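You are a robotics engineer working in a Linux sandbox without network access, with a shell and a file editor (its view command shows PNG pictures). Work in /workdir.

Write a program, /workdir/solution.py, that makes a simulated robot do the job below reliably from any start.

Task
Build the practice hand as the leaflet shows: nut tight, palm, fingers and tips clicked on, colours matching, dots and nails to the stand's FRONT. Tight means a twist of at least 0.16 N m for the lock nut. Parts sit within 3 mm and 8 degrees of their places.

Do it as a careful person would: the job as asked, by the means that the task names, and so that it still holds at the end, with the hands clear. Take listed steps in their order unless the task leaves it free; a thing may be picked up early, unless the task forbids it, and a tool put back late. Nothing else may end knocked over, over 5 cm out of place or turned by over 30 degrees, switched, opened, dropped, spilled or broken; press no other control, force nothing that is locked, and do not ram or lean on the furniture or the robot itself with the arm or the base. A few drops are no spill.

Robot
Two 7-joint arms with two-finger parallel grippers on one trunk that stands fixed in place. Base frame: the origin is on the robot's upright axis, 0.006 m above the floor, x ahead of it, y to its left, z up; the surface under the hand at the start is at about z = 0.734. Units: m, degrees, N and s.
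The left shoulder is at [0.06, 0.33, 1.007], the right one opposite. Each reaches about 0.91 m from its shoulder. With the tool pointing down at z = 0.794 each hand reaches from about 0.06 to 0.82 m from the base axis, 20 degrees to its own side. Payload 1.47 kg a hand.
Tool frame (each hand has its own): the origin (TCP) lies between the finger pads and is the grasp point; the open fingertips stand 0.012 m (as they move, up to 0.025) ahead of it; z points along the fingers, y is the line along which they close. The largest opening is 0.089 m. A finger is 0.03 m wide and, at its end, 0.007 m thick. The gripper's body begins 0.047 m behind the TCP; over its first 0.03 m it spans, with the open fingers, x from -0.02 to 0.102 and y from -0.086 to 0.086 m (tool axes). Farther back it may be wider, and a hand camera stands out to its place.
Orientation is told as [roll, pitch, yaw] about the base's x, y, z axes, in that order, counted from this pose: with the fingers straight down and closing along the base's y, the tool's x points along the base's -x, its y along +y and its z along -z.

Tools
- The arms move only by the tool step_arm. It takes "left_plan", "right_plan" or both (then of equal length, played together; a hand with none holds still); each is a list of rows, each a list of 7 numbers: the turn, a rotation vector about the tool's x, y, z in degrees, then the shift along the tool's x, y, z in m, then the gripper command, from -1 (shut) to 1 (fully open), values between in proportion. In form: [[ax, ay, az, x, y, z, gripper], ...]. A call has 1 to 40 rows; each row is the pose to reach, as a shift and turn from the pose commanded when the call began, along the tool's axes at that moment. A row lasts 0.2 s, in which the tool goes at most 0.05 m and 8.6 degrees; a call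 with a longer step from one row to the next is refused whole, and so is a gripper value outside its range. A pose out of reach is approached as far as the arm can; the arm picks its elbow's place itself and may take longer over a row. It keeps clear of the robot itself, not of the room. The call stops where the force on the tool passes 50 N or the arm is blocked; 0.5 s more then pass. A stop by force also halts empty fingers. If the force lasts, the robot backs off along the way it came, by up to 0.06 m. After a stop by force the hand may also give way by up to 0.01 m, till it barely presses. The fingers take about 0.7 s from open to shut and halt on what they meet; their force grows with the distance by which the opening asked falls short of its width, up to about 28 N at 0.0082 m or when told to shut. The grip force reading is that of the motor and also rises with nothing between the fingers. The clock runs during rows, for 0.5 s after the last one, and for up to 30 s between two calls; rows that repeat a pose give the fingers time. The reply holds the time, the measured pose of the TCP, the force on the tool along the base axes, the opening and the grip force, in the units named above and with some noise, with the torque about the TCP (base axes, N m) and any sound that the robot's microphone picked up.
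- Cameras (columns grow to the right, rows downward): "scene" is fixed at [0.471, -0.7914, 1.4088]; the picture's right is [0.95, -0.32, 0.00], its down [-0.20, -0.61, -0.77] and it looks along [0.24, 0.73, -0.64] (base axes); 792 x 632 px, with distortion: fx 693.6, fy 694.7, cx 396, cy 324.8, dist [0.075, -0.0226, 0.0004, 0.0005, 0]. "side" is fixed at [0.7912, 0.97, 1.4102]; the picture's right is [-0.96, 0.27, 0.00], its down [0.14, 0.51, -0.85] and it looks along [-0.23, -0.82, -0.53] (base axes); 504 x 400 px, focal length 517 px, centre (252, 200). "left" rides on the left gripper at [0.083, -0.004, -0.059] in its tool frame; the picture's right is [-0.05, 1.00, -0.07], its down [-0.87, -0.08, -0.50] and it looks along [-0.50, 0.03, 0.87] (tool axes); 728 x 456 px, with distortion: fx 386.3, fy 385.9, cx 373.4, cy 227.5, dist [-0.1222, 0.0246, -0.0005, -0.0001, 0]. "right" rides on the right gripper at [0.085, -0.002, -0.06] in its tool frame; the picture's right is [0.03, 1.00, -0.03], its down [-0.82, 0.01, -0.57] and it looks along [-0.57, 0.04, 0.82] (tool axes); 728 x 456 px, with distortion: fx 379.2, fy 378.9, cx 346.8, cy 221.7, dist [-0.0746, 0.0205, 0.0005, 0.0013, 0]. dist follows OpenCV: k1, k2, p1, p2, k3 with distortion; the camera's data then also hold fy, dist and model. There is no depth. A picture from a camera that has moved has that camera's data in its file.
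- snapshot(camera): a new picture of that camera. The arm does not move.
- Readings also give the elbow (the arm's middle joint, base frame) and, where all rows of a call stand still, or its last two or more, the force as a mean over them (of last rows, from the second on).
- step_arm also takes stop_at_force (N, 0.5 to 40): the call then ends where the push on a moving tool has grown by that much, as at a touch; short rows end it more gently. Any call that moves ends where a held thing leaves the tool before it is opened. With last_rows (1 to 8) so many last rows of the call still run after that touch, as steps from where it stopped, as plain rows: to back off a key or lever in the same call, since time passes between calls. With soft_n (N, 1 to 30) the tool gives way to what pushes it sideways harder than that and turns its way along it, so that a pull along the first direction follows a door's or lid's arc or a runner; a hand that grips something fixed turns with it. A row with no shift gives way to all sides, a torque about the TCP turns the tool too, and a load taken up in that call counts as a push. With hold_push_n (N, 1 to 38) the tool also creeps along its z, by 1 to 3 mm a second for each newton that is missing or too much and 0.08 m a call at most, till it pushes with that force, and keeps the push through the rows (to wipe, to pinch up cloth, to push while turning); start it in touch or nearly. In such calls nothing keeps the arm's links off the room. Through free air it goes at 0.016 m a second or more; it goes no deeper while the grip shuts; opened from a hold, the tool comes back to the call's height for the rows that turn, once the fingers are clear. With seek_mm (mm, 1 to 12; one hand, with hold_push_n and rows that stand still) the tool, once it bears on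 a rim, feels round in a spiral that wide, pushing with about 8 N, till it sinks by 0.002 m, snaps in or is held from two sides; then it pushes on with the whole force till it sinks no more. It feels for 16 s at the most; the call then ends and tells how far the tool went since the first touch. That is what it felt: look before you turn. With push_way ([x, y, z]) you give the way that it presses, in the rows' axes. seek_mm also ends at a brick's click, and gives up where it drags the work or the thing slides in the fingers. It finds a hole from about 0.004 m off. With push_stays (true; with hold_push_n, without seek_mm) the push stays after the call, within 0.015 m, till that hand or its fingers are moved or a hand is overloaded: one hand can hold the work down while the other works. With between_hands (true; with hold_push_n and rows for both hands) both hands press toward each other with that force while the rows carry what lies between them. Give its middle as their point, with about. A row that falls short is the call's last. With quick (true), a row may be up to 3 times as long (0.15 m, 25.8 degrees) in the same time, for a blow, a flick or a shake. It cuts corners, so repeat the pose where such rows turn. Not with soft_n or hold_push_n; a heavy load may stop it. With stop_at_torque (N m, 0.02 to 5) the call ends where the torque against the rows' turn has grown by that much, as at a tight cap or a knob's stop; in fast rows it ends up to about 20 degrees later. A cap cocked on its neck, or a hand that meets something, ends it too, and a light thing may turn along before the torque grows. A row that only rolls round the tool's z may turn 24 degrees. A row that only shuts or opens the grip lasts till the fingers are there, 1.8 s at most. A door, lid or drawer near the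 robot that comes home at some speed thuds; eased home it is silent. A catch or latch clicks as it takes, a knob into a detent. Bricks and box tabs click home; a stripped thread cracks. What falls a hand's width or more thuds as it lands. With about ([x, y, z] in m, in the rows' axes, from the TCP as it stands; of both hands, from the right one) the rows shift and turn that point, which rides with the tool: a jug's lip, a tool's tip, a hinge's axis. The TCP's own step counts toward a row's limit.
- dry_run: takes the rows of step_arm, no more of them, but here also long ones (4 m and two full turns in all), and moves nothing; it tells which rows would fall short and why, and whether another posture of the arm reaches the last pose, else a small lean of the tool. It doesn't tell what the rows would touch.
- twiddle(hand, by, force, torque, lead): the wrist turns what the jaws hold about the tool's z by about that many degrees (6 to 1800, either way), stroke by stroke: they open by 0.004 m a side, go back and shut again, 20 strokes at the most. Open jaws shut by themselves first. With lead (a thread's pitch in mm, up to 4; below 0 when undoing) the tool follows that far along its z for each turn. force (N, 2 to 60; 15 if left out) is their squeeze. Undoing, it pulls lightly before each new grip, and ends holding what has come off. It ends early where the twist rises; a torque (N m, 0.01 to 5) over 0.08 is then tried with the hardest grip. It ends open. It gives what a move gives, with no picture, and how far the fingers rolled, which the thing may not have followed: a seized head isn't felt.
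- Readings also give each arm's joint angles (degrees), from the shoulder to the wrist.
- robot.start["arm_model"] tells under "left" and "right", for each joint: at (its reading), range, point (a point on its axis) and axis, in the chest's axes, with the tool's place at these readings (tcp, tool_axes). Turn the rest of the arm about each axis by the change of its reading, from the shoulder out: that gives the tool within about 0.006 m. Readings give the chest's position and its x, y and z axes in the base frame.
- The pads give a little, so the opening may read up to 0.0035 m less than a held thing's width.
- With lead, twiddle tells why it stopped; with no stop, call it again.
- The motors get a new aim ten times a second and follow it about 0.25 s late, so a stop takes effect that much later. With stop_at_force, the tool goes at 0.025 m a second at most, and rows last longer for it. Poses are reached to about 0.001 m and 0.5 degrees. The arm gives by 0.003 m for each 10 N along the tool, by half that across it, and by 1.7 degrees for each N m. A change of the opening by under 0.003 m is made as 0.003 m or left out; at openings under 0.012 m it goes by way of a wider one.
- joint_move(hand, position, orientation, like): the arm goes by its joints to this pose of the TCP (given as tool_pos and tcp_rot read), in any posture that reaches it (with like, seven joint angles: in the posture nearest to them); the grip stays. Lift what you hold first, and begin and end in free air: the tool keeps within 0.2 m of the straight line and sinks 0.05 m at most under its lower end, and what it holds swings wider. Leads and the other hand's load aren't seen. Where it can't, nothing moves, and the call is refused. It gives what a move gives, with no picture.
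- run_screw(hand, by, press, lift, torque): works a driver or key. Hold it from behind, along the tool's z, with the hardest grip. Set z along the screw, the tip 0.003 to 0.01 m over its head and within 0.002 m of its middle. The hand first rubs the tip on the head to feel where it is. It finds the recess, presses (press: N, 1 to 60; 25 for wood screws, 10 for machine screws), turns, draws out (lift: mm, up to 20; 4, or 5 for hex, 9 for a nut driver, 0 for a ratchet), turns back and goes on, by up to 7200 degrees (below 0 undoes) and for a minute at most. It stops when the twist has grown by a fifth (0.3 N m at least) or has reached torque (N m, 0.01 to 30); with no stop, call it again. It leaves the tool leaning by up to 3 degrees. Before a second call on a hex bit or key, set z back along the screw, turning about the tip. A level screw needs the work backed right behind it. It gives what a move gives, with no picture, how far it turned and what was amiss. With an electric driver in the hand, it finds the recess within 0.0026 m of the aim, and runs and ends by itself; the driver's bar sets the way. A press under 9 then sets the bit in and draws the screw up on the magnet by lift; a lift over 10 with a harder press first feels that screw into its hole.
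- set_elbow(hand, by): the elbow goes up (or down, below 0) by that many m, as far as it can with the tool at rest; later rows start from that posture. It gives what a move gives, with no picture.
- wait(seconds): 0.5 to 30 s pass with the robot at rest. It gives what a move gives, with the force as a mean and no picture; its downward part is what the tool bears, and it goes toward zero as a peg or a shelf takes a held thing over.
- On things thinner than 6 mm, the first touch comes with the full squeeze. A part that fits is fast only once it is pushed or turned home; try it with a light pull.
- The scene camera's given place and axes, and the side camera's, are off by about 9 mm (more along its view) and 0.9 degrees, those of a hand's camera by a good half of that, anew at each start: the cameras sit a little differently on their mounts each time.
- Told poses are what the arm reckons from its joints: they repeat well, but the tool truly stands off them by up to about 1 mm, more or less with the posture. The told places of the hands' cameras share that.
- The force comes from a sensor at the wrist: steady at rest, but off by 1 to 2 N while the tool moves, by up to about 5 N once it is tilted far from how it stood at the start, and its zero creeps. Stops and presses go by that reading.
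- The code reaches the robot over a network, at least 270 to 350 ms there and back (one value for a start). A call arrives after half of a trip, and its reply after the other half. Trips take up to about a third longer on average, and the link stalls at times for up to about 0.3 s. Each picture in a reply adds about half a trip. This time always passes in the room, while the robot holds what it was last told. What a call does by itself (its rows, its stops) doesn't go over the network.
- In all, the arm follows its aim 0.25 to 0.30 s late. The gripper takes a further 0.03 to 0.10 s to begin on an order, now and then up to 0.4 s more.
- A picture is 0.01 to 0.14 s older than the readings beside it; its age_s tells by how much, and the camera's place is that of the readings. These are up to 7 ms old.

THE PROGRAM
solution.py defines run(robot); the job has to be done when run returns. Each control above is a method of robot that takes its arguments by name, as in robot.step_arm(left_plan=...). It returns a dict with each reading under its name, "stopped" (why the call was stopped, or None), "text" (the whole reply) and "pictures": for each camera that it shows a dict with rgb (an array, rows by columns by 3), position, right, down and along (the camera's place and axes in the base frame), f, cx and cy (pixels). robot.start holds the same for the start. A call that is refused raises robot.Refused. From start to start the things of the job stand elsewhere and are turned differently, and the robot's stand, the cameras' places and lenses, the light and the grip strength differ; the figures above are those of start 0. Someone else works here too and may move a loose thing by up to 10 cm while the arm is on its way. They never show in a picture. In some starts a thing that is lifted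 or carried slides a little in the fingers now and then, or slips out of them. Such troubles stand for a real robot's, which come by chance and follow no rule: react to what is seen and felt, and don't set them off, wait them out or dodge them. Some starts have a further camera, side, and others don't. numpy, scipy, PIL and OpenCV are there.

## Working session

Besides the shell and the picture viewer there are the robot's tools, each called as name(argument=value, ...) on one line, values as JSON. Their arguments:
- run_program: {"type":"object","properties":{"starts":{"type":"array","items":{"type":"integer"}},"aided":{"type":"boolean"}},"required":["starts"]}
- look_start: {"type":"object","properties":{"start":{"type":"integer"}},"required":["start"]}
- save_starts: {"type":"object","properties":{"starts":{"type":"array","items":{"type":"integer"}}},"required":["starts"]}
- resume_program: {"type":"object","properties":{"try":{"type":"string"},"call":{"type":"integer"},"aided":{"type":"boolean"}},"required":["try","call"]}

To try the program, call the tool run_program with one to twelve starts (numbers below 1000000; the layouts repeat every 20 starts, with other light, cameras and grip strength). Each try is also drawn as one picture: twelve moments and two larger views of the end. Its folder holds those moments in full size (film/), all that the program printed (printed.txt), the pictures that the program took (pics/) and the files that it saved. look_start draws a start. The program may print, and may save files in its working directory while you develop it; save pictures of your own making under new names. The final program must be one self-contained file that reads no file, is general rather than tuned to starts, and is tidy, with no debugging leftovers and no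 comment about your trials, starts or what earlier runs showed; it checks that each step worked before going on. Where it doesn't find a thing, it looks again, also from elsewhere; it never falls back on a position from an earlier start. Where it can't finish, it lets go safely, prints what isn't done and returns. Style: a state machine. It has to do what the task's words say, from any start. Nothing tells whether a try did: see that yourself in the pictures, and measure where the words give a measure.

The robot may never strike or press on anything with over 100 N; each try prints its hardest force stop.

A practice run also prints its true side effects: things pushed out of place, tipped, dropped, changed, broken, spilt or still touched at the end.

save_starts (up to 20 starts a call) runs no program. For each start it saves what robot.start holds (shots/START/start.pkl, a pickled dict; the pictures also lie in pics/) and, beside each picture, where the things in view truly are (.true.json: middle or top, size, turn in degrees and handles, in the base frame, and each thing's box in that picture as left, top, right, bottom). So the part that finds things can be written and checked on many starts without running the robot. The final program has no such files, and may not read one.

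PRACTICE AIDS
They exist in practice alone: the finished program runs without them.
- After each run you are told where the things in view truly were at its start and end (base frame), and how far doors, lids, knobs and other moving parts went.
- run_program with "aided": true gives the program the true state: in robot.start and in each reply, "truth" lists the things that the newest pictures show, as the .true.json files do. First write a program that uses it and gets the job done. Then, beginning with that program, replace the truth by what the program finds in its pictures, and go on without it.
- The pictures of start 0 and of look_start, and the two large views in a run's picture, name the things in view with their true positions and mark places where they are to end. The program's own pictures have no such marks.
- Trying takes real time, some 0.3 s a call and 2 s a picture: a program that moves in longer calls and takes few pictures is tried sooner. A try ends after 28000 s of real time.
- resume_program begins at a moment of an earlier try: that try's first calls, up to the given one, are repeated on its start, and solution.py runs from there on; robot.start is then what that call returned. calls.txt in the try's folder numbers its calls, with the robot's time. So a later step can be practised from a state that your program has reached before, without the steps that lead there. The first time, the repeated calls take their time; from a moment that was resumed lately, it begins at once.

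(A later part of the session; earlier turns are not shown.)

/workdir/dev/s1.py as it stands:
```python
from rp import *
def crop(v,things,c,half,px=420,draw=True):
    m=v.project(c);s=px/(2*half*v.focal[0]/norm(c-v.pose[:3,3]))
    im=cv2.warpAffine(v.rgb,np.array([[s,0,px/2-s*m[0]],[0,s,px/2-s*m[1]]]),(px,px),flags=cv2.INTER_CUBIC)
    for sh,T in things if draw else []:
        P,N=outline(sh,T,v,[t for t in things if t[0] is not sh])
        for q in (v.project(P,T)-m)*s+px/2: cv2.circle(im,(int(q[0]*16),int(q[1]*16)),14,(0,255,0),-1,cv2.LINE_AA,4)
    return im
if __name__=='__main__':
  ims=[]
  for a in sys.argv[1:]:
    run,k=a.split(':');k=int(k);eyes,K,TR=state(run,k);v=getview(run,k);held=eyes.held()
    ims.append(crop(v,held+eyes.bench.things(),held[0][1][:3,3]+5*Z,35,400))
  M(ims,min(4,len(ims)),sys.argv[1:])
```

```bash
cd /workdir; L=runs/029_start416/log.txt; n=$(grep -n 'inspect.*thumb tip' $L | head -1 | cut -d: -f1); m=$(grep -n '!! check' $L | head -1 | cut -d: -f1); sed -n "$n,$((m+3))p" $L | grep -v ' joint ' | cut -c1-230
```

```text
inspect (1s) thumb tip [ 740.5 -179.2  753.2] tilt 86.8 yaw 10.0 | err [ 0.5 -0.2  0.2] true tilt 87 yaw 9.0
plan (5s) thumb tip: right merit 0.90 th75 ph90 w19.3 cost 6.3 to [741.3  -1.7 745.6] seats=False 
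pick thumb tip
  852 t1599 step_ r [ 671.8 -187.8  829.6] F [ 1.7 -0.5 -1.1] Tz0.06 w31.6  
  858 snap right
confirm (0s) thumb tip q0.90 [ 740.3 -179.2  753.3] tilt 87.0 yaw 9.2 | err [ 0.3 -0.2  0.3] true tilt 87 yaw 9.0
  859 t1611 step_ r [ 740.8 -183.8  776.9] F [-0.5  0.1  0.2] Tz-0.01 w31.6 {'stop_at_force': 5.0} 
  860 t1612 step_ r [ 741.  -184.1  773.5] F [-0.4  0.4  0.1] Tz0.00 w31.6 {'stop_at_force': 5.0} 
  861 t1614 step_ r [ 741.  -184.   772.5] F [-0.5  0.3  0.2] Tz-0.01 w19.2  
  862 t1616 step_ r [ 741.3 -183.8  813.3] F [-0.1  0.3  0.1] Tz0.00 w19.2 {'stop_at_force': 12} 
  863 snap right
sight_held (0s) q1.10 [ 740.5 -179.1  793.6] tilt 87.1 yaw 9.4 | err [ 0.5 -1.1  0.6] true tilt 87 yaw 9.0 inhand [-16.8  -0.1  24.1]
set_down right
  871 snap right
sight_held (0s) q1.06 [741.8   1.4 801.9] tilt 10.9 yaw 172.1 | err [ 0.8 -1.6 -0.1] true tilt 11 yaw 172.0 inhand [-17.2  -0.1  23.8]
  872 t1632 step_ r [739.2 -15.  775.1] F [-1.  -0.4  0.8] Tz-0.12 w19.2 {'stop_at_force': 5.0} 
  873 t1636 step_ r [739.4 -15.3 770.5] F [-0.7 -0.3  1.9] Tz-0.13 w19.2 {'stop_at_force': 2.5} {'stopped': 'row 11: touch'}
release thumb tip
  874 t1637 step_ r [739.4 -15.4 770.4] F [-1.2 -0.6  0.9] Tz-0.14 w26.4  
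  875 t1639 step_ r [735.2 -43.2 785.2] F [-1.1 -0.3  0.7] Tz-0.14 w26.4 {'stop_at_force': 10} 
  876 t1643 step_ r [734.9 -42.3 851.6] F [-1.  -0.7  0.9] Tz-0.11 w26.4 {'stop_at_force': 10} 
  884 snap left
  889 snap left
inspect (1s) thumb tip [741.2  -1.2 761.3] tilt 0.2 yaw 172.3 | err [ 0.2 -1.2  1.3] true tilt 0 yaw 172.0
plan (1s) thumb tip: right merit 0.40 th60 ph-20 w19.5 cost 3.1 to [738.   77.3 910.1] seats=True 
pick thumb tip
  893 t1674 step_ r [ 460.1 -396.  1098.5] F [ 1.3 -0.4 -0.7] Tz0.03 w31.3  
  899 snap right
confirm (0s) thumb tip q0.63 [740.9  -0.6 761.1] tilt 0.4 yaw 173.9 | err [-0.1 -0.6  1.1] true tilt 0 yaw 172.0
  900 t1690 step_ r [724.5   8.2 776.2] F [ 3.  -0.2 -2. ] Tz-0.13 w31.3 {'stop_at_force': 5.0} 
  901 t1692 step_ r [726.9   6.7 773.5] F [ 3.1 -0.1 -2.2] Tz-0.16 w31.3 {'stop_at_force': 5.0} 
  902 t1693 step_ r [727.1   6.9 775. ] F [3.3 0.1 0. ] Tz-0.16 w19.5  
  903 t1696 step_ r [727.1   7.2 814.7] F [ 3.2 -0.3 -2.3] Tz-0.14 w19.5 {'stop_at_force': 12} 
  904 snap right
sight_held (0s) q0.93 [741.4  -0.  799.4] tilt 3.3 yaw 173.6 | err [ 0.4 -0.  -1.6] true tilt 3 yaw 169.0 inhand [-19.7  -0.1  29.7]
put_on right
  912 snap right
sight_held (0s) q0.44 [ 737.3   76.1 1023.7] tilt 0.8 yaw -87.3 | err [ 0.3 -0.9  0.7] true tilt 7 yaw -104.0 inhand [-18.9   0.1  28.1]
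  913 t1714 step_ r [732.2  62.8 955.7] F [-0.6 -0.6  0.8] Tz-0.05 w18.3 {'stop_at_force': 5.0} 
  920 snap right
  921 snap left
track (1s) s[0.83, 0.83, 0.83] [735.2 137.9] -87.3 true [735. 139.] -88.0
sight_held (0s) q0.62 [737.2  77.5 943. ] tilt 0.5 yaw -87.2 | err [ 0.2 -0.5  1. ] true tilt 7 yaw -104.0 inhand [-18.3  -0.3  28. ]
aim (1s) 2 [733.   62.1 939.7] move [  0.7  -1.1 -16.3] turn [-0.5  0.2 -0.1]
  922 t1729 step_ r [732.5  61.9 951.8] F [-0.6 -0.6  0.9] Tz-0.05 w18.3 {'stop_at_force': 5.0} 
  923 snap right
  924 snap left
track (1s) s[0.84, 0.84, 0.84] [735.3 137.9] -87.4 true [735. 139.] -88.0
sight_held (0s) q0.47 [737.9  75.9 938.4] tilt 0.3 yaw -87.3 | err [ 0.9 -1.1  1.4] true tilt 7 yaw -104.0 inhand [-18.9   0.1  27.8]
aim (2s) 2 [732.4  62.6 940.1] move [  0.    0.7 -11.6] turn [ 0.2 -0.2 -0. ]
  925 t1733 step_ r [732.5  62.  951.9] F [-0.7 -0.4  1. ] Tz-0.06 w18.3 {'stop_at_force': 5.0} 
  926 t1736 step_ r [732.3  62.  950.3] F [-0.7 -0.5  2. ] Tz-0.07 w18.3 {'stop_at_force': 4} {'stopped': 'row 10: touch'}
  927 t1738 step_ r [732.4  62.  950.2] F [-1.6 -1.   6. ] Tz-0.07 w18.3  
bear (0s) 6 load [-0.9 -0.6  5. ] turned [ 0.1  0.1 -0. ] off [-0.1 -0.6 10.1]
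  928 t1739 step_ r [732.4  62.  950.2] F [-0.5 -0.6  2.2] Tz-0.05 w18.3  
  929 t1740 step_ r [732.3  62.2 950.8] F [-0.5 -0.5  0.9] Tz-0.04 w18.3 {'stop_at_force': 15} 
slide_on (0s) thumb tip k0 False off [-0.2 -0.4 10.6]
  930 snap right
  931 snap left
track (1s) s[0.84, 0.84, 0.84] [735.3 137.9] -87.3 true [735. 139.] -88.0
sight_held (0s) q0.47 [737.7  76.2 937.3] tilt 0.3 yaw -87.3 | err [ 0.7 -0.8  0.3] true tilt 7 yaw -104.0 inhand [-19.1   0.1  27.9]
aim (1s) 2 [732.2  63.1 939.8] move [ -0.    0.9 -11. ] turn [ 0.  -0.2  0. ]
  932 t1744 step_ r [732.9  63.1 951.2] F [-0.5 -0.3  1. ] Tz-0.04 w18.3 {'stop_at_force': 5.0} 
  933 t1746 step_ r [732.7  63.2 950.5] F [-0.7 -0.9  1.9] Tz-0.06 w18.3 {'stop_at_force': 4} {'stopped': 'row 8: touch'}
  934 t1748 step_ r [732.6  63.  950.4] F [0.2 0.  6.7] Tz-0.07 w18.3  
bear (0s) 6 load [0.7 0.3 5.7] turned [ 0.3 -0.2 -0.2] off [ 0.5  0.  10.7]
  935 t1749 step_ r [732.5  63.  950.4] F [-0.4 -0.5  2. ] Tz-0.06 w18.3  
  936 t1750 step_ r [732.3  63.  950.9] F [-0.6 -0.5  1.1] Tz-0.06 w18.3 {'stop_at_force': 15} 
slide_on (0s) thumb tip k0 False off [ 0.1  0.  11.2]
  937 t1751 step_ r [732.   62.9 951.3] F [-0.6 -0.6  0.9] Tz-0.05 w18.3 {'stop_at_force': 5.0} 
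  938 t1754 step_ r [731.9  63.1 950.2] F [-0.4 -0.5  1.7] Tz-0.04 w18.3 {'stop_at_force': 4} {'stopped': 'row 8: touch'}
  939 t1756 step_ r [731.6  63.1 950.2] F [ 1.  -0.8  6.6] Tz-0.05 w18.3  
bear (0s) 6 load [ 1.6 -0.2  5.7] turned [ 0.1 -0.2 -0.2] off [-0.2 -0.1 10.5]
  940 t1757 step_ r [731.3  63.4 950.3] F [-0.4 -1.5  2.3] Tz-0.09 w18.3  
  941 t1758 step_ r [731.1  63.7 951.1] F [-0.5 -0.5  0.9] Tz-0.05 w18.3 {'stop_at_force': 15} 
slide_on (0s) thumb tip k1 False off [-0.8  0.5 11.3]
  942 t1759 step_ r [731.5  62.7 951.4] F [-0.6 -0.5  0.9] Tz-0.05 w18.3 {'stop_at_force': 5.0} 
  943 t1762 step_ r [731.9  62.7 950.2] F [-0.4 -0.4  1.8] Tz-0.04 w18.3 {'stop_at_force': 4} {'stopped': 'row 8: touch'}
  944 t1764 step_ r [731.7  62.6 950.1] F [ 0.7 -0.4  5.8] Tz-0.06 w18.3  
bear (0s) 6 load [1.3 0.1 4.9] turned [ 0.1 -0.1 -0.2] off [-0.5 -0.4 10.4]
  945 t1765 step_ r [731.7  62.6 950.1] F [-0.1 -0.4  2.2] Tz-0.02 w18.3  
  946 t1766 step_ r [731.5  62.6 951. ] F [-0.3 -0.7  0.9] Tz-0.01 w18.3 {'stop_at_force': 15} 
slide_on (0s) thumb tip k2 False off [-0.8 -0.4 11.2]
  947 t1767 step_ r [732.   64.1 951. ] F [-0.5 -0.5  0.9] Tz-0.04 w18.3 {'stop_at_force': 5.0} 
  948 t1769 step_ r [732.8  64.  950.2] F [-0.5 -0.3  1.9] Tz-0.06 w18.3 {'stop_at_force': 4} {'stopped': 'row 8: touch'}
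  949 t1771 step_ r [732.6  63.8 950.2] F [0.8 0.7 5.6] Tz-0.05 w18.3  
bear (0s) 6 load [1.3 1.2 4.7] turned [ 0.2 -0.1  0. ] off [ 0.4  0.8 10.5]
  950 t1772 step_ r [732.6  63.8 950.2] F [-0.4 -0.4  2.3] Tz-0.04 w18.3  
  951 t1774 step_ r [732.4  63.9 951.1] F [-0.7 -0.5  1. ] Tz-0.07 w18.3 {'stop_at_force': 15} 
slide_on (0s) thumb tip k3 False off [ 0.3  0.9 11.4]
  952 t1775 step_ r [730.   62.4 952. ] F [-0.6 -0.4  1.3] Tz-0.05 w18.3 {'stop_at_force': 5.0} 
  953 t1777 step_ r [730.8  62.4 950.4] F [-0.4 -0.5  2. ] Tz-0.03 w18.3 {'stop_at_force': 4} {'stopped': 'row 8: touch'}
  954 t1779 step_ r [730.2  61.9 950.4] F [ 1.  -0.6  6.9] Tz-0.04 w18.3  
bear (0s) 6 load [ 1.6 -0.2  5.6] turned [ 0.1 -0.2 -0.2] off [-1.7 -1.2 10.7]
  955 t1780 step_ r [729.9  61.7 950.4] F [-0.1 -0.5  1.9] Tz-0.04 w18.3  
  956 t1781 step_ r [729.4  61.8 951. ] F [-0.4 -0.5  1. ] Tz-0.03 w18.3 {'stop_at_force': 15} 
slide_on (0s) thumb tip k4 False off [-2.5 -1.3 11.2]
  957 t1783 step_ r [732.2  62.1 950.9] F [-0.4 -0.7  0.8] Tz-0.03 w18.3 {'stop_at_force': 5.0} 
  958 t1786 step_ r [733.5  61.6 948.7] F [ 0.5 -0.4  2.1] Tz-0.07 w18.3 {'stop_at_force': 4} {'stopped': 'row 10: touch'}
  959 t1788 step_ r [733.6  61.8 948.4] F [ 1.3 -0.3  5.6] Tz-0.13 w18.3  
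bear (0s) 6 load [1.7 0.4 4.8] turned [-0.  -0.1 -0.2] off [ 1.3 -1.2  8.6]
  960 t1789 step_ r [733.6  61.8 948.4] F [ 0.6 -1.4  2.3] Tz-0.11 w18.3  
  961 t1790 step_ r [732.8  62.9 951.2] F [-0.5 -0.6  0.9] Tz-0.05 w18.3 {'stop_at_force': 15} 
slide_on (0s) thumb tip k5 False off [ 0.5 -0.1 11.4]
  962 t1792 step_ r [731.4  65.3 951. ] F [-0.7 -0.8  0.8] Tz-0.06 w18.3 {'stop_at_force': 5.0} 
  963 t1794 step_ r [731.3  65.7 950.5] F [-0.4 -0.5  1.8] Tz-0.06 w18.3 {'stop_at_force': 4} {'stopped': 'row 8: touch'}
  964 t1796 step_ r [731.2  65.6 950.5] F [0.5 0.1 5.5] Tz-0.05 w18.3  
bear (0s) 6 load [1.2 0.9 4.7] turned [ 0.1 -0.   0. ] off [-1.1  2.6 10.8]
  965 t1797 step_ r [731.2  65.7 950.5] F [-0.4 -0.3  1.9] Tz-0.05 w18.3  
  966 t1798 step_ r [731.2  65.7 950.5] F [-0.5 -0.4  1.2] Tz-0.04 w18.3 {'stop_at_force': 15} 
slide_on (0s) thumb tip k6 False off [-1.   2.7 10.8]
  967 snap right
sight_held (0s) q0.50 [736.8  80.5 936.2] tilt 0.3 yaw -87.5 | err [ 0.8 -0.5  0.2] true tilt 6 yaw -104.0 inhand [-19.4   0.   28.9]
aim (0s) 1 [732.2  62.  941.3] move [ 1.  -3.8 -9.2] turn [-0.1 -0.2  0.1]
  968 t1800 step_ r [731.9  62.  952.8] F [-0.1 -0.3  0.5] Tz-0.01 w18.3 {'stop_at_force': 5.0} 
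  969 t1804 step_ r [733.1  61.5 948.4] F [ 0.6 -0.1  1.9] Tz-0.08 w18.3 {'stop_at_force': 4} {'stopped': 'row 13: touch'}
  970 t1806 step_ r [732.9  61.5 948.3] F [ 1.8 -0.6  5.8] Tz-0.08 w18.3  
bear (0s) 6 load [ 1.9 -0.3  5.3] turned [ 0.1 -0.2  0. ] off [ 0.8 -0.7  6.9]
  971 t1808 step_ r [733.2  61.5 948. ] F [ 1.  -1.3  9.8] Tz-0.03 w18.3  
bear (0s) 11 load [ 1.1 -1.   9.3] turned [ 0.   0.  -0.1] off [ 1.1 -0.7  6.6]
  972 t1810 step_ r [733.4  61.4 948. ] F [ 1.5 -1.4 14.7] Tz0.00 w18.3  
bear (0s) 16 load [ 1.6 -1.1 14.2] turned [-0.   0.3  0.1] off [ 1.1 -0.8  6.5]
  973 t1812 step_ r [733.1  60.8 947.8] F [ 1.6 -1.6 20.6] Tz-0.01 w18.3  
bear (0s) 21 load [ 1.7 -1.3 20.1] turned [ 0.3  0.1 -0.2] off [ 0.9 -1.2  6.4]
  974 t1813 step_ r [734.1  60.4 946.6] F [ 2.7 -0.9 18.9] Tz-0.08 w18.3  
  975 t1814 step_ r [734.3  60.6 946.7] F [-2.2 -4.5 19.1] Tz-0.03 w18.3  
bear (0s) 18 load [-2.1 -4.2 18.6] turned [-0.2  0.4  0.2] off [ 0.9 -1.3  5.2]
  976 t1816 step_ r [735.5  61.  945.6] F [-1.6 -2.8 18.1] Tz-0.05 w18.3  
  977 t1817 step_ r [735.2  60.8 945.4] F [ 1.3 -2.4 17.8] Tz0.02 w18.3  
bear (0s) 18 load [ 1.4 -2.1 17.3] turned [-0.   0.1  0.1] off [ 0.8 -0.7  4. ]
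slide_on (0s) thumb tip k0 True off [ 0.8 -0.7  4. ]
  978 t1819 step_ r [735.2  60.8 945.3] F [-2.5 -4.3 13.5] Tz0.01 w18.3  
bear (0s) 11 load [-2.4 -4.  13. ] turned [ 0.  -0.3  0.2] off [ 1.  -0.7  3.9]
  979 t1823 step_ r [735.3  60.7 945.2] F [-1.4 -3.2 12.1] Tz-0.06 w18.3  
  980 t1825 step_ r [735.2  60.6 945.1] F [-0.9 -2.8 14.8] Tz-0.04 w18.3  
bear (0s) 14 load [-0.8 -2.5 14.3] turned [ 0.3 -0.2 -0.1] off [ 1.  -0.8  3.7]
  981 t1829 step_ r [734.9  60.4 944.8] F [ 0.2 -2.6 13.9] Tz-0.01 w18.3  
  982 t1831 step_ r [735.   60.3 944.8] F [-0.4 -2.9 15. ] Tz0.02 w18.3  
bear (0s) 14 load [-0.3 -2.6 14.5] turned [ 0.2 -0.2  0.1] off [ 0.8 -1.1  3.4]
  983 t1834 step_ r [735.   59.5 943.9] F [-1.3 -3.3 13.9] Tz-0.05 w18.9  
  984 t1836 step_ r [734.8  59.5 943.9] F [-1.7 -3.  14.8] Tz-0.03 w18.9  
bear (0s) 14 load [-1.6 -2.7 14.3] turned [ 0.  -0.3 -0.2] off [ 0.8 -2.   2.5]
  985 t1840 step_ r [734.7  58.9 943.3] F [-1.1 -2.9 13.8] Tz0.02 w18.9  
  986 t1842 step_ r [734.6  58.8 943.2] F [ 1.2 -1.9 16.6] Tz0.06 w18.9  
bear (0s) 16 load [ 1.3 -1.6 16.1] turned [ 0.3 -0.1 -0.1] off [ 0.4 -2.6  1.8]
  987 t1844 step_ r [734.8  58.8 943.2] F [ 0.4 -3.  21. ] Tz0.02 w18.9  
bear (0s) 21 load [ 0.5 -2.7 20.5] turned [-0.   0.1  0.1] off [ 0.4 -2.7  1.7]
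  988 t1846 step_ r [734.7  58.8 943.2] F [ 0.8 -2.  24.9] Tz0.07 w18.9  
bear (0s) 26 load [ 0.9 -1.7 24.4] turned [-0.  -0.1 -0.1] off [ 0.5 -2.7  1.8]
  989 t1848 step_ r [734.8  58.7 938.8] F [ 2.9 -2.2 26.9] Tz-0.06 w18.9  
bear (0s) 31 load [ 3.  -1.9 26.4] turned [ 0.   0.5 -0.2] off [ 0.3 -2.8 -2.7]
  990 t1849 step_ r [734.6  58.6 938.8] F [2.5 1.6 1.2] Tz-0.11 w18.9  
  991 t1850 step_ r [734.3  58.6 939. ] F [-0.8 -0.6  1.2] Tz-0.08 w25.1  
  992 t1852 step_ r [731.1  61.5 944.1] F [-0.3 -0.6  0.9] Tz-0.01 w25.7 {'stop_at_force': 5.0} 
  993 t1854 step_ r [732.5  61.2 945. ] F [ 2.  -1.3  2.3] Tz-0.07 w19.5  
  994 t1855 step_ r [733.9  59.6 943.8] F [ 4.7 -0.6 11.4] Tz-0.15 w19.2  
bear (0s) 14 load [ 4.8 -0.3 10.9] turned [ 0.4 -0.2 -0.5] off [-0.2 -1.8  2.5]
  995 t1859 step_ r [733.8  59.4 943.4] F [ 3.9 -1.5 11.3] Tz-0.11 w19.2  
  996 t1861 step_ r [734.1  59.2 943.3] F [ 2.4 -1.8 14.7] Tz-0.06 w18.9  
bear (0s) 16 load [ 2.5 -1.5 14.2] turned [0.2 0.3 0. ] off [-0.4 -2.2  1.9]
  997 t1865 step_ r [734.1  59.2 942.5] F [ 3.6 -0.9 14.1] Tz-0.08 w18.9  
  998 t1866 step_ r [734.2  59.4 942.5] F [-0.6 -4.2 18.7] Tz0.03 w18.9  
bear (0s) 18 load [-0.5 -3.9 18.2] turned [-0.1  0.4  0.2] off [-0.3 -2.2  1. ]
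  999 t1870 step_ r [734.3  59.3 941.7] F [ 0.9 -3.1 16.7] Tz-0.02 w18.9  
  1000 t1872 step_ r [734.3  59.2 941.6] F [ 0.6 -3.3 21. ] Tz0.11 w18.9  
bear (0s) 21 load [ 0.7 -3.  20.5] turned [0.2 0.2 0.2] off [-0.2 -2.2  0.2]
  1001 t1876 step_ r [733.9  58.8 940.5] F [ 1.4 -1.8 19.5] Tz0.00 w18.9  
  1002 t1878 step_ r [734.1  58.9 940.4] F [-0.8 -4.  24.5] Tz0.00 w18.9  
bear (0s) 24 load [-0.7 -3.7 24. ] turned [-0.1  0.2  0.2] off [-0.3 -2.7 -1.1]
  1003 t1882 step_ r [734.1  58.8 938.9] F [-0.2 -3.7 22.3] Tz0.01 w19.2  
  1004 t1883 step_ r [733.8  58.9 939. ] F [2.6 0.4 1.1] Tz-0.12 w19.2  
  1005 t1884 step_ r [733.2  59.3 939.4] F [-0.8 -0.4  1. ] Tz-0.11 w25.7  
  1006 t1886 step_ r [731.2  61.5 944.5] F [-0.3 -0.4  0.9] Tz-0.02 w25.7 {'stop_at_force': 5.0} 
  1007 t1887 step_ r [731.7  61.4 944.9] F [ 1.6 -1.1  1.9] Tz-0.07 w19.5  
  1008 t1889 step_ r [733.3  59.6 944.2] F [ 6.3  0.1 16.1] Tz-0.13 w19.2  
bear (0s) 18 load [ 6.4  0.4 15.6] turned [ 0.2 -0.  -0.6] off [-0.8 -1.9  2.8]
  1009 t1893 step_ r [733.3  59.6 943.4] F [ 4.9 -0.2 15.6] Tz-0.12 w18.9  
  1010 t1895 step_ r [733.5  59.4 943.2] F [ 1.6 -3.5 20.6] Tz-0.01 w18.9  
bear (0s) 22 load [ 1.7 -3.2 20.1] turned [0.3 0.4 0.1] off [-1.  -1.9  1.8]
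  1011 t1898 step_ r [733.5  59.5 942. ] F [ 3.2 -2.6 18.8] Tz-0.06 w18.9  
  1012 t1900 step_ r [733.4  59.3 941.8] F [ 1.7 -3.4 25.3] Tz0.04 w18.9  
bear (0s) 26 load [ 1.8 -3.1 24.8] turned [0.4 0.3 0.2] off [-1.1 -2.   0.4]
  1013 t1904 step_ r [733.5  59.2 939.7] F [ 1.3 -3.6 23.3] Tz0.00 w18.9  
  1014 t1906 step_ r [733.4  59.2 939.7] F [ 1.2 -2.5 25.5] Tz0.07 w18.9  
bear (0s) 26 load [ 1.3 -2.2 25. ] turned [0.1 0.  0.1] off [-0.9 -2.3 -1.7]
  1015 t1908 step_ r [733.6  59.2 939.6] F [ 0.2 -4.5 31.1] Tz0.14 w19.2  
bear (0s) 31 load [ 0.3 -4.2 30.6] turned [0.  0.4 0.1] off [-0.9 -2.3 -1.9]
  1016 t1910 step_ r [733.1  59.6 928.1] F [ 3.6 -2.6 24.1] Tz0.00 w18.9  
bear (0s) 36 load [ 3.7 -2.3 23.6] turned [-0.2  0.7 -0.2] off [ -1.5  -2.  -13.4]
  1017 t1911 step_ r [733.1  59.6 928.2] F [ 0.9 -0.4  2.3] Tz-0.11 w18.9  
  1018 t1912 step_ r [732.7  60.  928.5] F [-0.8 -0.4  1.3] Tz-0.10 w25.7  
  1019 t1915 step_ r [731.6  62.3 944.4] F [-0.5 -0.4  1. ] Tz-0.06 w25.7 {'stop_at_force': 5.0} 
  1020 t1916 step_ r [731.3  62.5 944.6] F [-0.8 -0.6  1.1] Tz-0.05 w19.5  
  1021 t1918 step_ r [732.5  60.5 943.6] F [ 4.9  1.  17.8] Tz-0.11 w19.2  
bear (0s) 20 load [ 5.   1.3 17.3] turned [ 0.2 -0.4 -0.4] off [-1.5 -0.9  2.2]
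  1022 t1922 step_ r [732.2  59.8 942.9] F [ 3.6 -0.4 16.7] Tz-0.01 w18.9  
  1023 t1924 step_ r [732.8  59.6 942.8] F [ 2.6 -1.6 24.4] Tz-0.03 w18.9  
bear (0s) 25 load [ 2.7 -1.3 23.9] turned [0.1 0.6 0.1] off [-1.8 -1.8  1.3]
  1024 t1928 step_ r [732.4  59.5 940.5] F [ 0.8 -3.1 21.5] Tz-0.02 w18.9  
  1025 t1930 step_ r [732.2  59.1 937.4] F [ 4.1 -1.4 25.7] Tz0.01 w18.9  
bear (0s) 30 load [ 4.2 -1.1 25.2] turned [ 0.1  0.4 -0. ] off [-2.3 -2.4 -4.1]
  1026 t1933 step_ r [731.9  59.2 934.8] F [ 2.9 -1.8 23.3] Tz-0.04 w18.9  
  1027 t1935 step_ r [731.7  59.1 934.8] F [2.4 1.3 1.1] Tz-0.11 w18.9  
release thumb tip clicks 0 off [-2.8 -2.4 -6.7]
  1028 t1936 step_ r [731.6  59.3 934.9] F [-0.9 -0.6  0.9] Tz-0.11 w26.4  
  1029 t1938 step_ r [725.4  29.  952.3] F [-0.7 -0.7  1.1] Tz-0.09 w26.4 {'stop_at_force': 10} 
  1030 snap right
  1031 snap left
track (1s) s[0.83, 0.83, 0.83] [736.5 137. ] -90.8 true [735. 138.] -91.0
on_seat (1s) thumb tip q0.18 [-0.6 -0.3  3.2] [-0.4  0.3  0.4] SEAT [735.2  76.  926.8] tilt 0.0 yaw -90.8 | err [ 2.2  6.  -3.2] true tilt 25 yaw -91.0
  1038 snap left
  1042 snap left
track (1s) s[0.77, 0.77, 0.77] [735.6 136.6] -90.9 true [735. 138.] -91.0
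on_seat (1s) thumb tip q0.36 [ 0.7 -0.9  1.9] [2.3 1.  5. ] SEAT [734.2  75.6 926.8] tilt 0.0 yaw -90.9 | err [ 1.2  5.6 -3.2] true tilt 25 yaw -91.0
press thumb tip
  1047 t1968 step_ r [ 460.3 -396.2 1098.5] F [ 1.3 -0.1 -0.4] Tz0.01 w0.0  
  1051 t1977 step_ r [736.6  57.8 961.3] F [-0.7 -0.4  0.6] Tz-0.10 w0.0 {'stop_at_force': 5.0} 
  1052 t1981 step_ r [736.9  57.6 955.4] F [-1.2 -0.9  4.4] Tz-0.08 w0.0 {'stop_at_force': 4} 
  1053 t1983 step_ r [737.2  57.7 955.3] F [-1.4 -1.8  6.3] Tz-0.09 w0.0  
bear (0s) 6 load [-0.7 -1.4  5.7] turned [ 0.3 -0.3 -0.1]
  1054 t1985 step_ r [736.8  57.5 955.2] F [-0.7 -1.3 11.1] Tz-0.10 w0.0  
bear (0s) 11 load [ 0.  -0.9 10.5] turned [-0.1  0.3  0.3]
  1055 t1987 step_ r [736.   57.6 955.3] F [ 0.7 -1.7 16.3] Tz-0.13 w0.0  
bear (0s) 16 load [ 1.4 -1.3 15.7] turned [-0.  -0.  -0.1]
  1056 t1989 step_ r [735.7  57.6 955.3] F [-0.3 -2.6 20.4] Tz-0.11 w0.0  
bear (0s) 21 load [ 0.4 -2.2 19.8] turned [ 0.1  0.1 -0.2]
  1057 t1991 step_ r [735.6  57.6 955.2] F [ 0.8 -2.9 25.4] Tz-0.13 w0.0  
bear (0s) 26 load [ 1.5 -2.5 24.8] turned [ 0.1  0.2 -0. ]
  1058 t1993 step_ r [735.2  57.7 955.1] F [-0.4 -4.1 30.2] Tz-0.09 w0.0  
bear (0s) 31 load [ 0.3 -3.7 29.6] turned [ 0.3  0.5 -0.2]
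  1059 t1994 step_ r [735.1  57.7 955.1] F [ 0.  -3.5 36.2] Tz-0.13 w0.0  
bear (0s) 36 load [ 0.7 -3.1 35.6] turned [-0.  -0.3  0.1]
  1060 t1997 step_ r [736.   58.1 955.5] F [-1.3 -1.2  2.9] Tz-0.08 w0.0  {'stopped': 'row 5: the arm was blocked'}
bear (0s) 40 load [-0.6 -0.8  2.3] turned [0.  0.7 0.1]
  1061 t1999 step_ r [734.2  56.9 954.9] F [ 3.9 -1.7 36. ] Tz-0.19 w0.0  
bear (0s) 42 load [ 4.6 -1.3 35.4] turned [ 0.7  0.7 -0.4]
  1062 t2001 step_ r [734.8  57.7 955.3] F [-1.3 -1.3  3.4] Tz-0.07 w0.0  {'stopped': 'row 5: the arm was blocked'}
bear (0s) 42 load [-0.6 -0.9  2.8] turned [ 0.2  0.7 -0.1]
  1063 t2002 step_ r [736.9  59.1 989.7] F [-0.6 -0.5  0.2] Tz-0.08 w0.0  
  1070 snap left
  1075 snap left
track (1s) s[0.75, 0.75, 0.75] [736.3 137.3] -90.9 true [735. 138.] -91.0
on_seat (1s) thumb tip q0.29 [ 0.9 -1.7  2.8] [1.1 1.1 4.8] SEAT [734.9  76.3 926.8] tilt 0.0 yaw -90.9 | err [ 2.9  6.3 -3.2] true tilt 26 yaw -89.0
press thumb tip
  1078 t2030 step_ r [ 460.9 -396.1 1098.1] F [ 1.3 -0.1 -0.5] Tz0.00 w0.0  
  1082 t2039 step_ r [737.1  58.4 961.6] F [-0.8 -0.5  0.5] Tz-0.11 w0.0 {'stop_at_force': 5.0} 
  1083 t2042 step_ r [737.4  58.3 955.3] F [-1.3 -0.9  4.2] Tz-0.08 w0.0 {'stop_at_force': 4} 
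  1084 t2044 step_ r [737.   58.1 955.2] F [-0.7 -1.2  6.4] Tz-0.12 w0.0  
bear (0s) 6 load [ 0.1 -0.7  5.9] turned [ 0.4 -0.1  0. ]
  1085 t2046 step_ r [736.9  58.1 955.1] F [-0.4 -1.3 10.5] Tz-0.12 w0.0  
bear (0s) 11 load [ 0.4 -0.8 10. ] turned [-0.1  0.3 -0.1]
  1086 t2048 step_ r [736.8  58.2 955. ] F [-1.3 -3.3 15.7] Tz-0.11 w0.0  
bear (0s) 16 load [-0.5 -2.8 15.2] turned [ 0.2  0.1 -0.2]
  1087 t2050 step_ r [736.3  58.1 955. ] F [ 1.7 -1.1 19.8] Tz-0.12 w0.0  
bear (0s) 21 load [ 2.5 -0.6 19.3] turned [0.1 0.  0.1]
  1088 t2052 step_ r [736.3  58.2 954.9] F [-1.3 -4.4 25.3] Tz-0.06 w0.0  
bear (0s) 26 load [-0.5 -3.9 24.8] turned [0.1 0.3 0.1]
  1089 t2054 step_ r [735.8  57.9 954.8] F [-0.6 -3.9 31.5] Tz-0.17 w0.0  
bear (0s) 31 load [ 0.2 -3.4 31. ] turned [-0.1  0.1 -0. ]
  1090 t2056 step_ r [735.4  57.9 954.8] F [ 0.4 -4.4 35.4] Tz-0.11 w0.0  
bear (0s) 36 load [ 1.2 -3.9 34.9] turned [ 0.1 -0.2  0. ]
  1091 t2058 step_ r [736.   58.2 955.1] F [-1.3 -1.2  3.2] Tz-0.09 w0.0  {'stopped': 'row 5: the arm was blocked (hand on something outside)'}
bear (0s) 40 load [-0.5 -0.7  2.7] turned [0.5 0.5 0.1]
  1092 t2060 step_ r [734.1  57.3 954.6] F [ 3.8 -2.1 35.8] Tz-0.21 w0.0  
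bear (0s) 42 load [ 4.6 -1.6 35.3] turned [ 0.3  0.8 -0.5]
  1093 t2063 step_ r [735.3  58.1 955.1] F [-1.4 -1.3  3.5] Tz-0.09 w0.0  {'stopped': 'row 5: the arm was blocked'}
bear (0s) 42 load [-0.6 -0.8  3. ] turned [0.2 0.6 0.3]
  1094 t2064 step_ r [737.4  58.9 990.1] F [-0.7 -0.8  0.3] Tz-0.11 w0.0  
  1101 snap left
  1106 snap left
track (1s) s[0.75, 0.75, 0.75] [736.2 137.4] -91.0 true [735. 138.] -91.0
on_seat (1s) thumb tip q0.16 [ 0.2 -0.1 -1. ] [-0.2  0.3  0.8] SEAT [734.8  76.5 926.8] tilt 0.0 yaw -91.0 | err [ 3.8  6.5 -3.2] true tilt 29 yaw -86.0
!! check [thumb tip] n1106: the thumb tip is not on its seat
withdraw left
withdraw right
```

```bash
cd /workdir/dev && timeout 100 python s1.py 29_416:904 29_416:912 29_416:920 29_416:921 29_416:930 29_416:931 29_416:967; cd ..; for r in runs/02[4-9]_*; do grep -H -E '^press|^!! check' $r/log.txt; done | cut -c1-150
```

```text
runs/024_start205/log.txt:press thumb tip
runs/024_start205/log.txt:press thumb tip
runs/024_start205/log.txt:!! check [thumb tip] n1242: the thumb tip is not on its seat
runs/024_start212/log.txt:press thumb tip
runs/024_start212/log.txt:press thumb tip
runs/028_start304/log.txt:press little finger
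runs/029_start408/log.txt:press thumb finger
runs/029_start408/log.txt:press thumb finger
runs/029_start411/log.txt:press little finger
runs/029_start416/log.txt:press thumb tip
runs/029_start416/log.txt:press thumb tip
runs/029_start416/log.txt:!! check [thumb tip] n1106: the thumb tip is not on its seat
```

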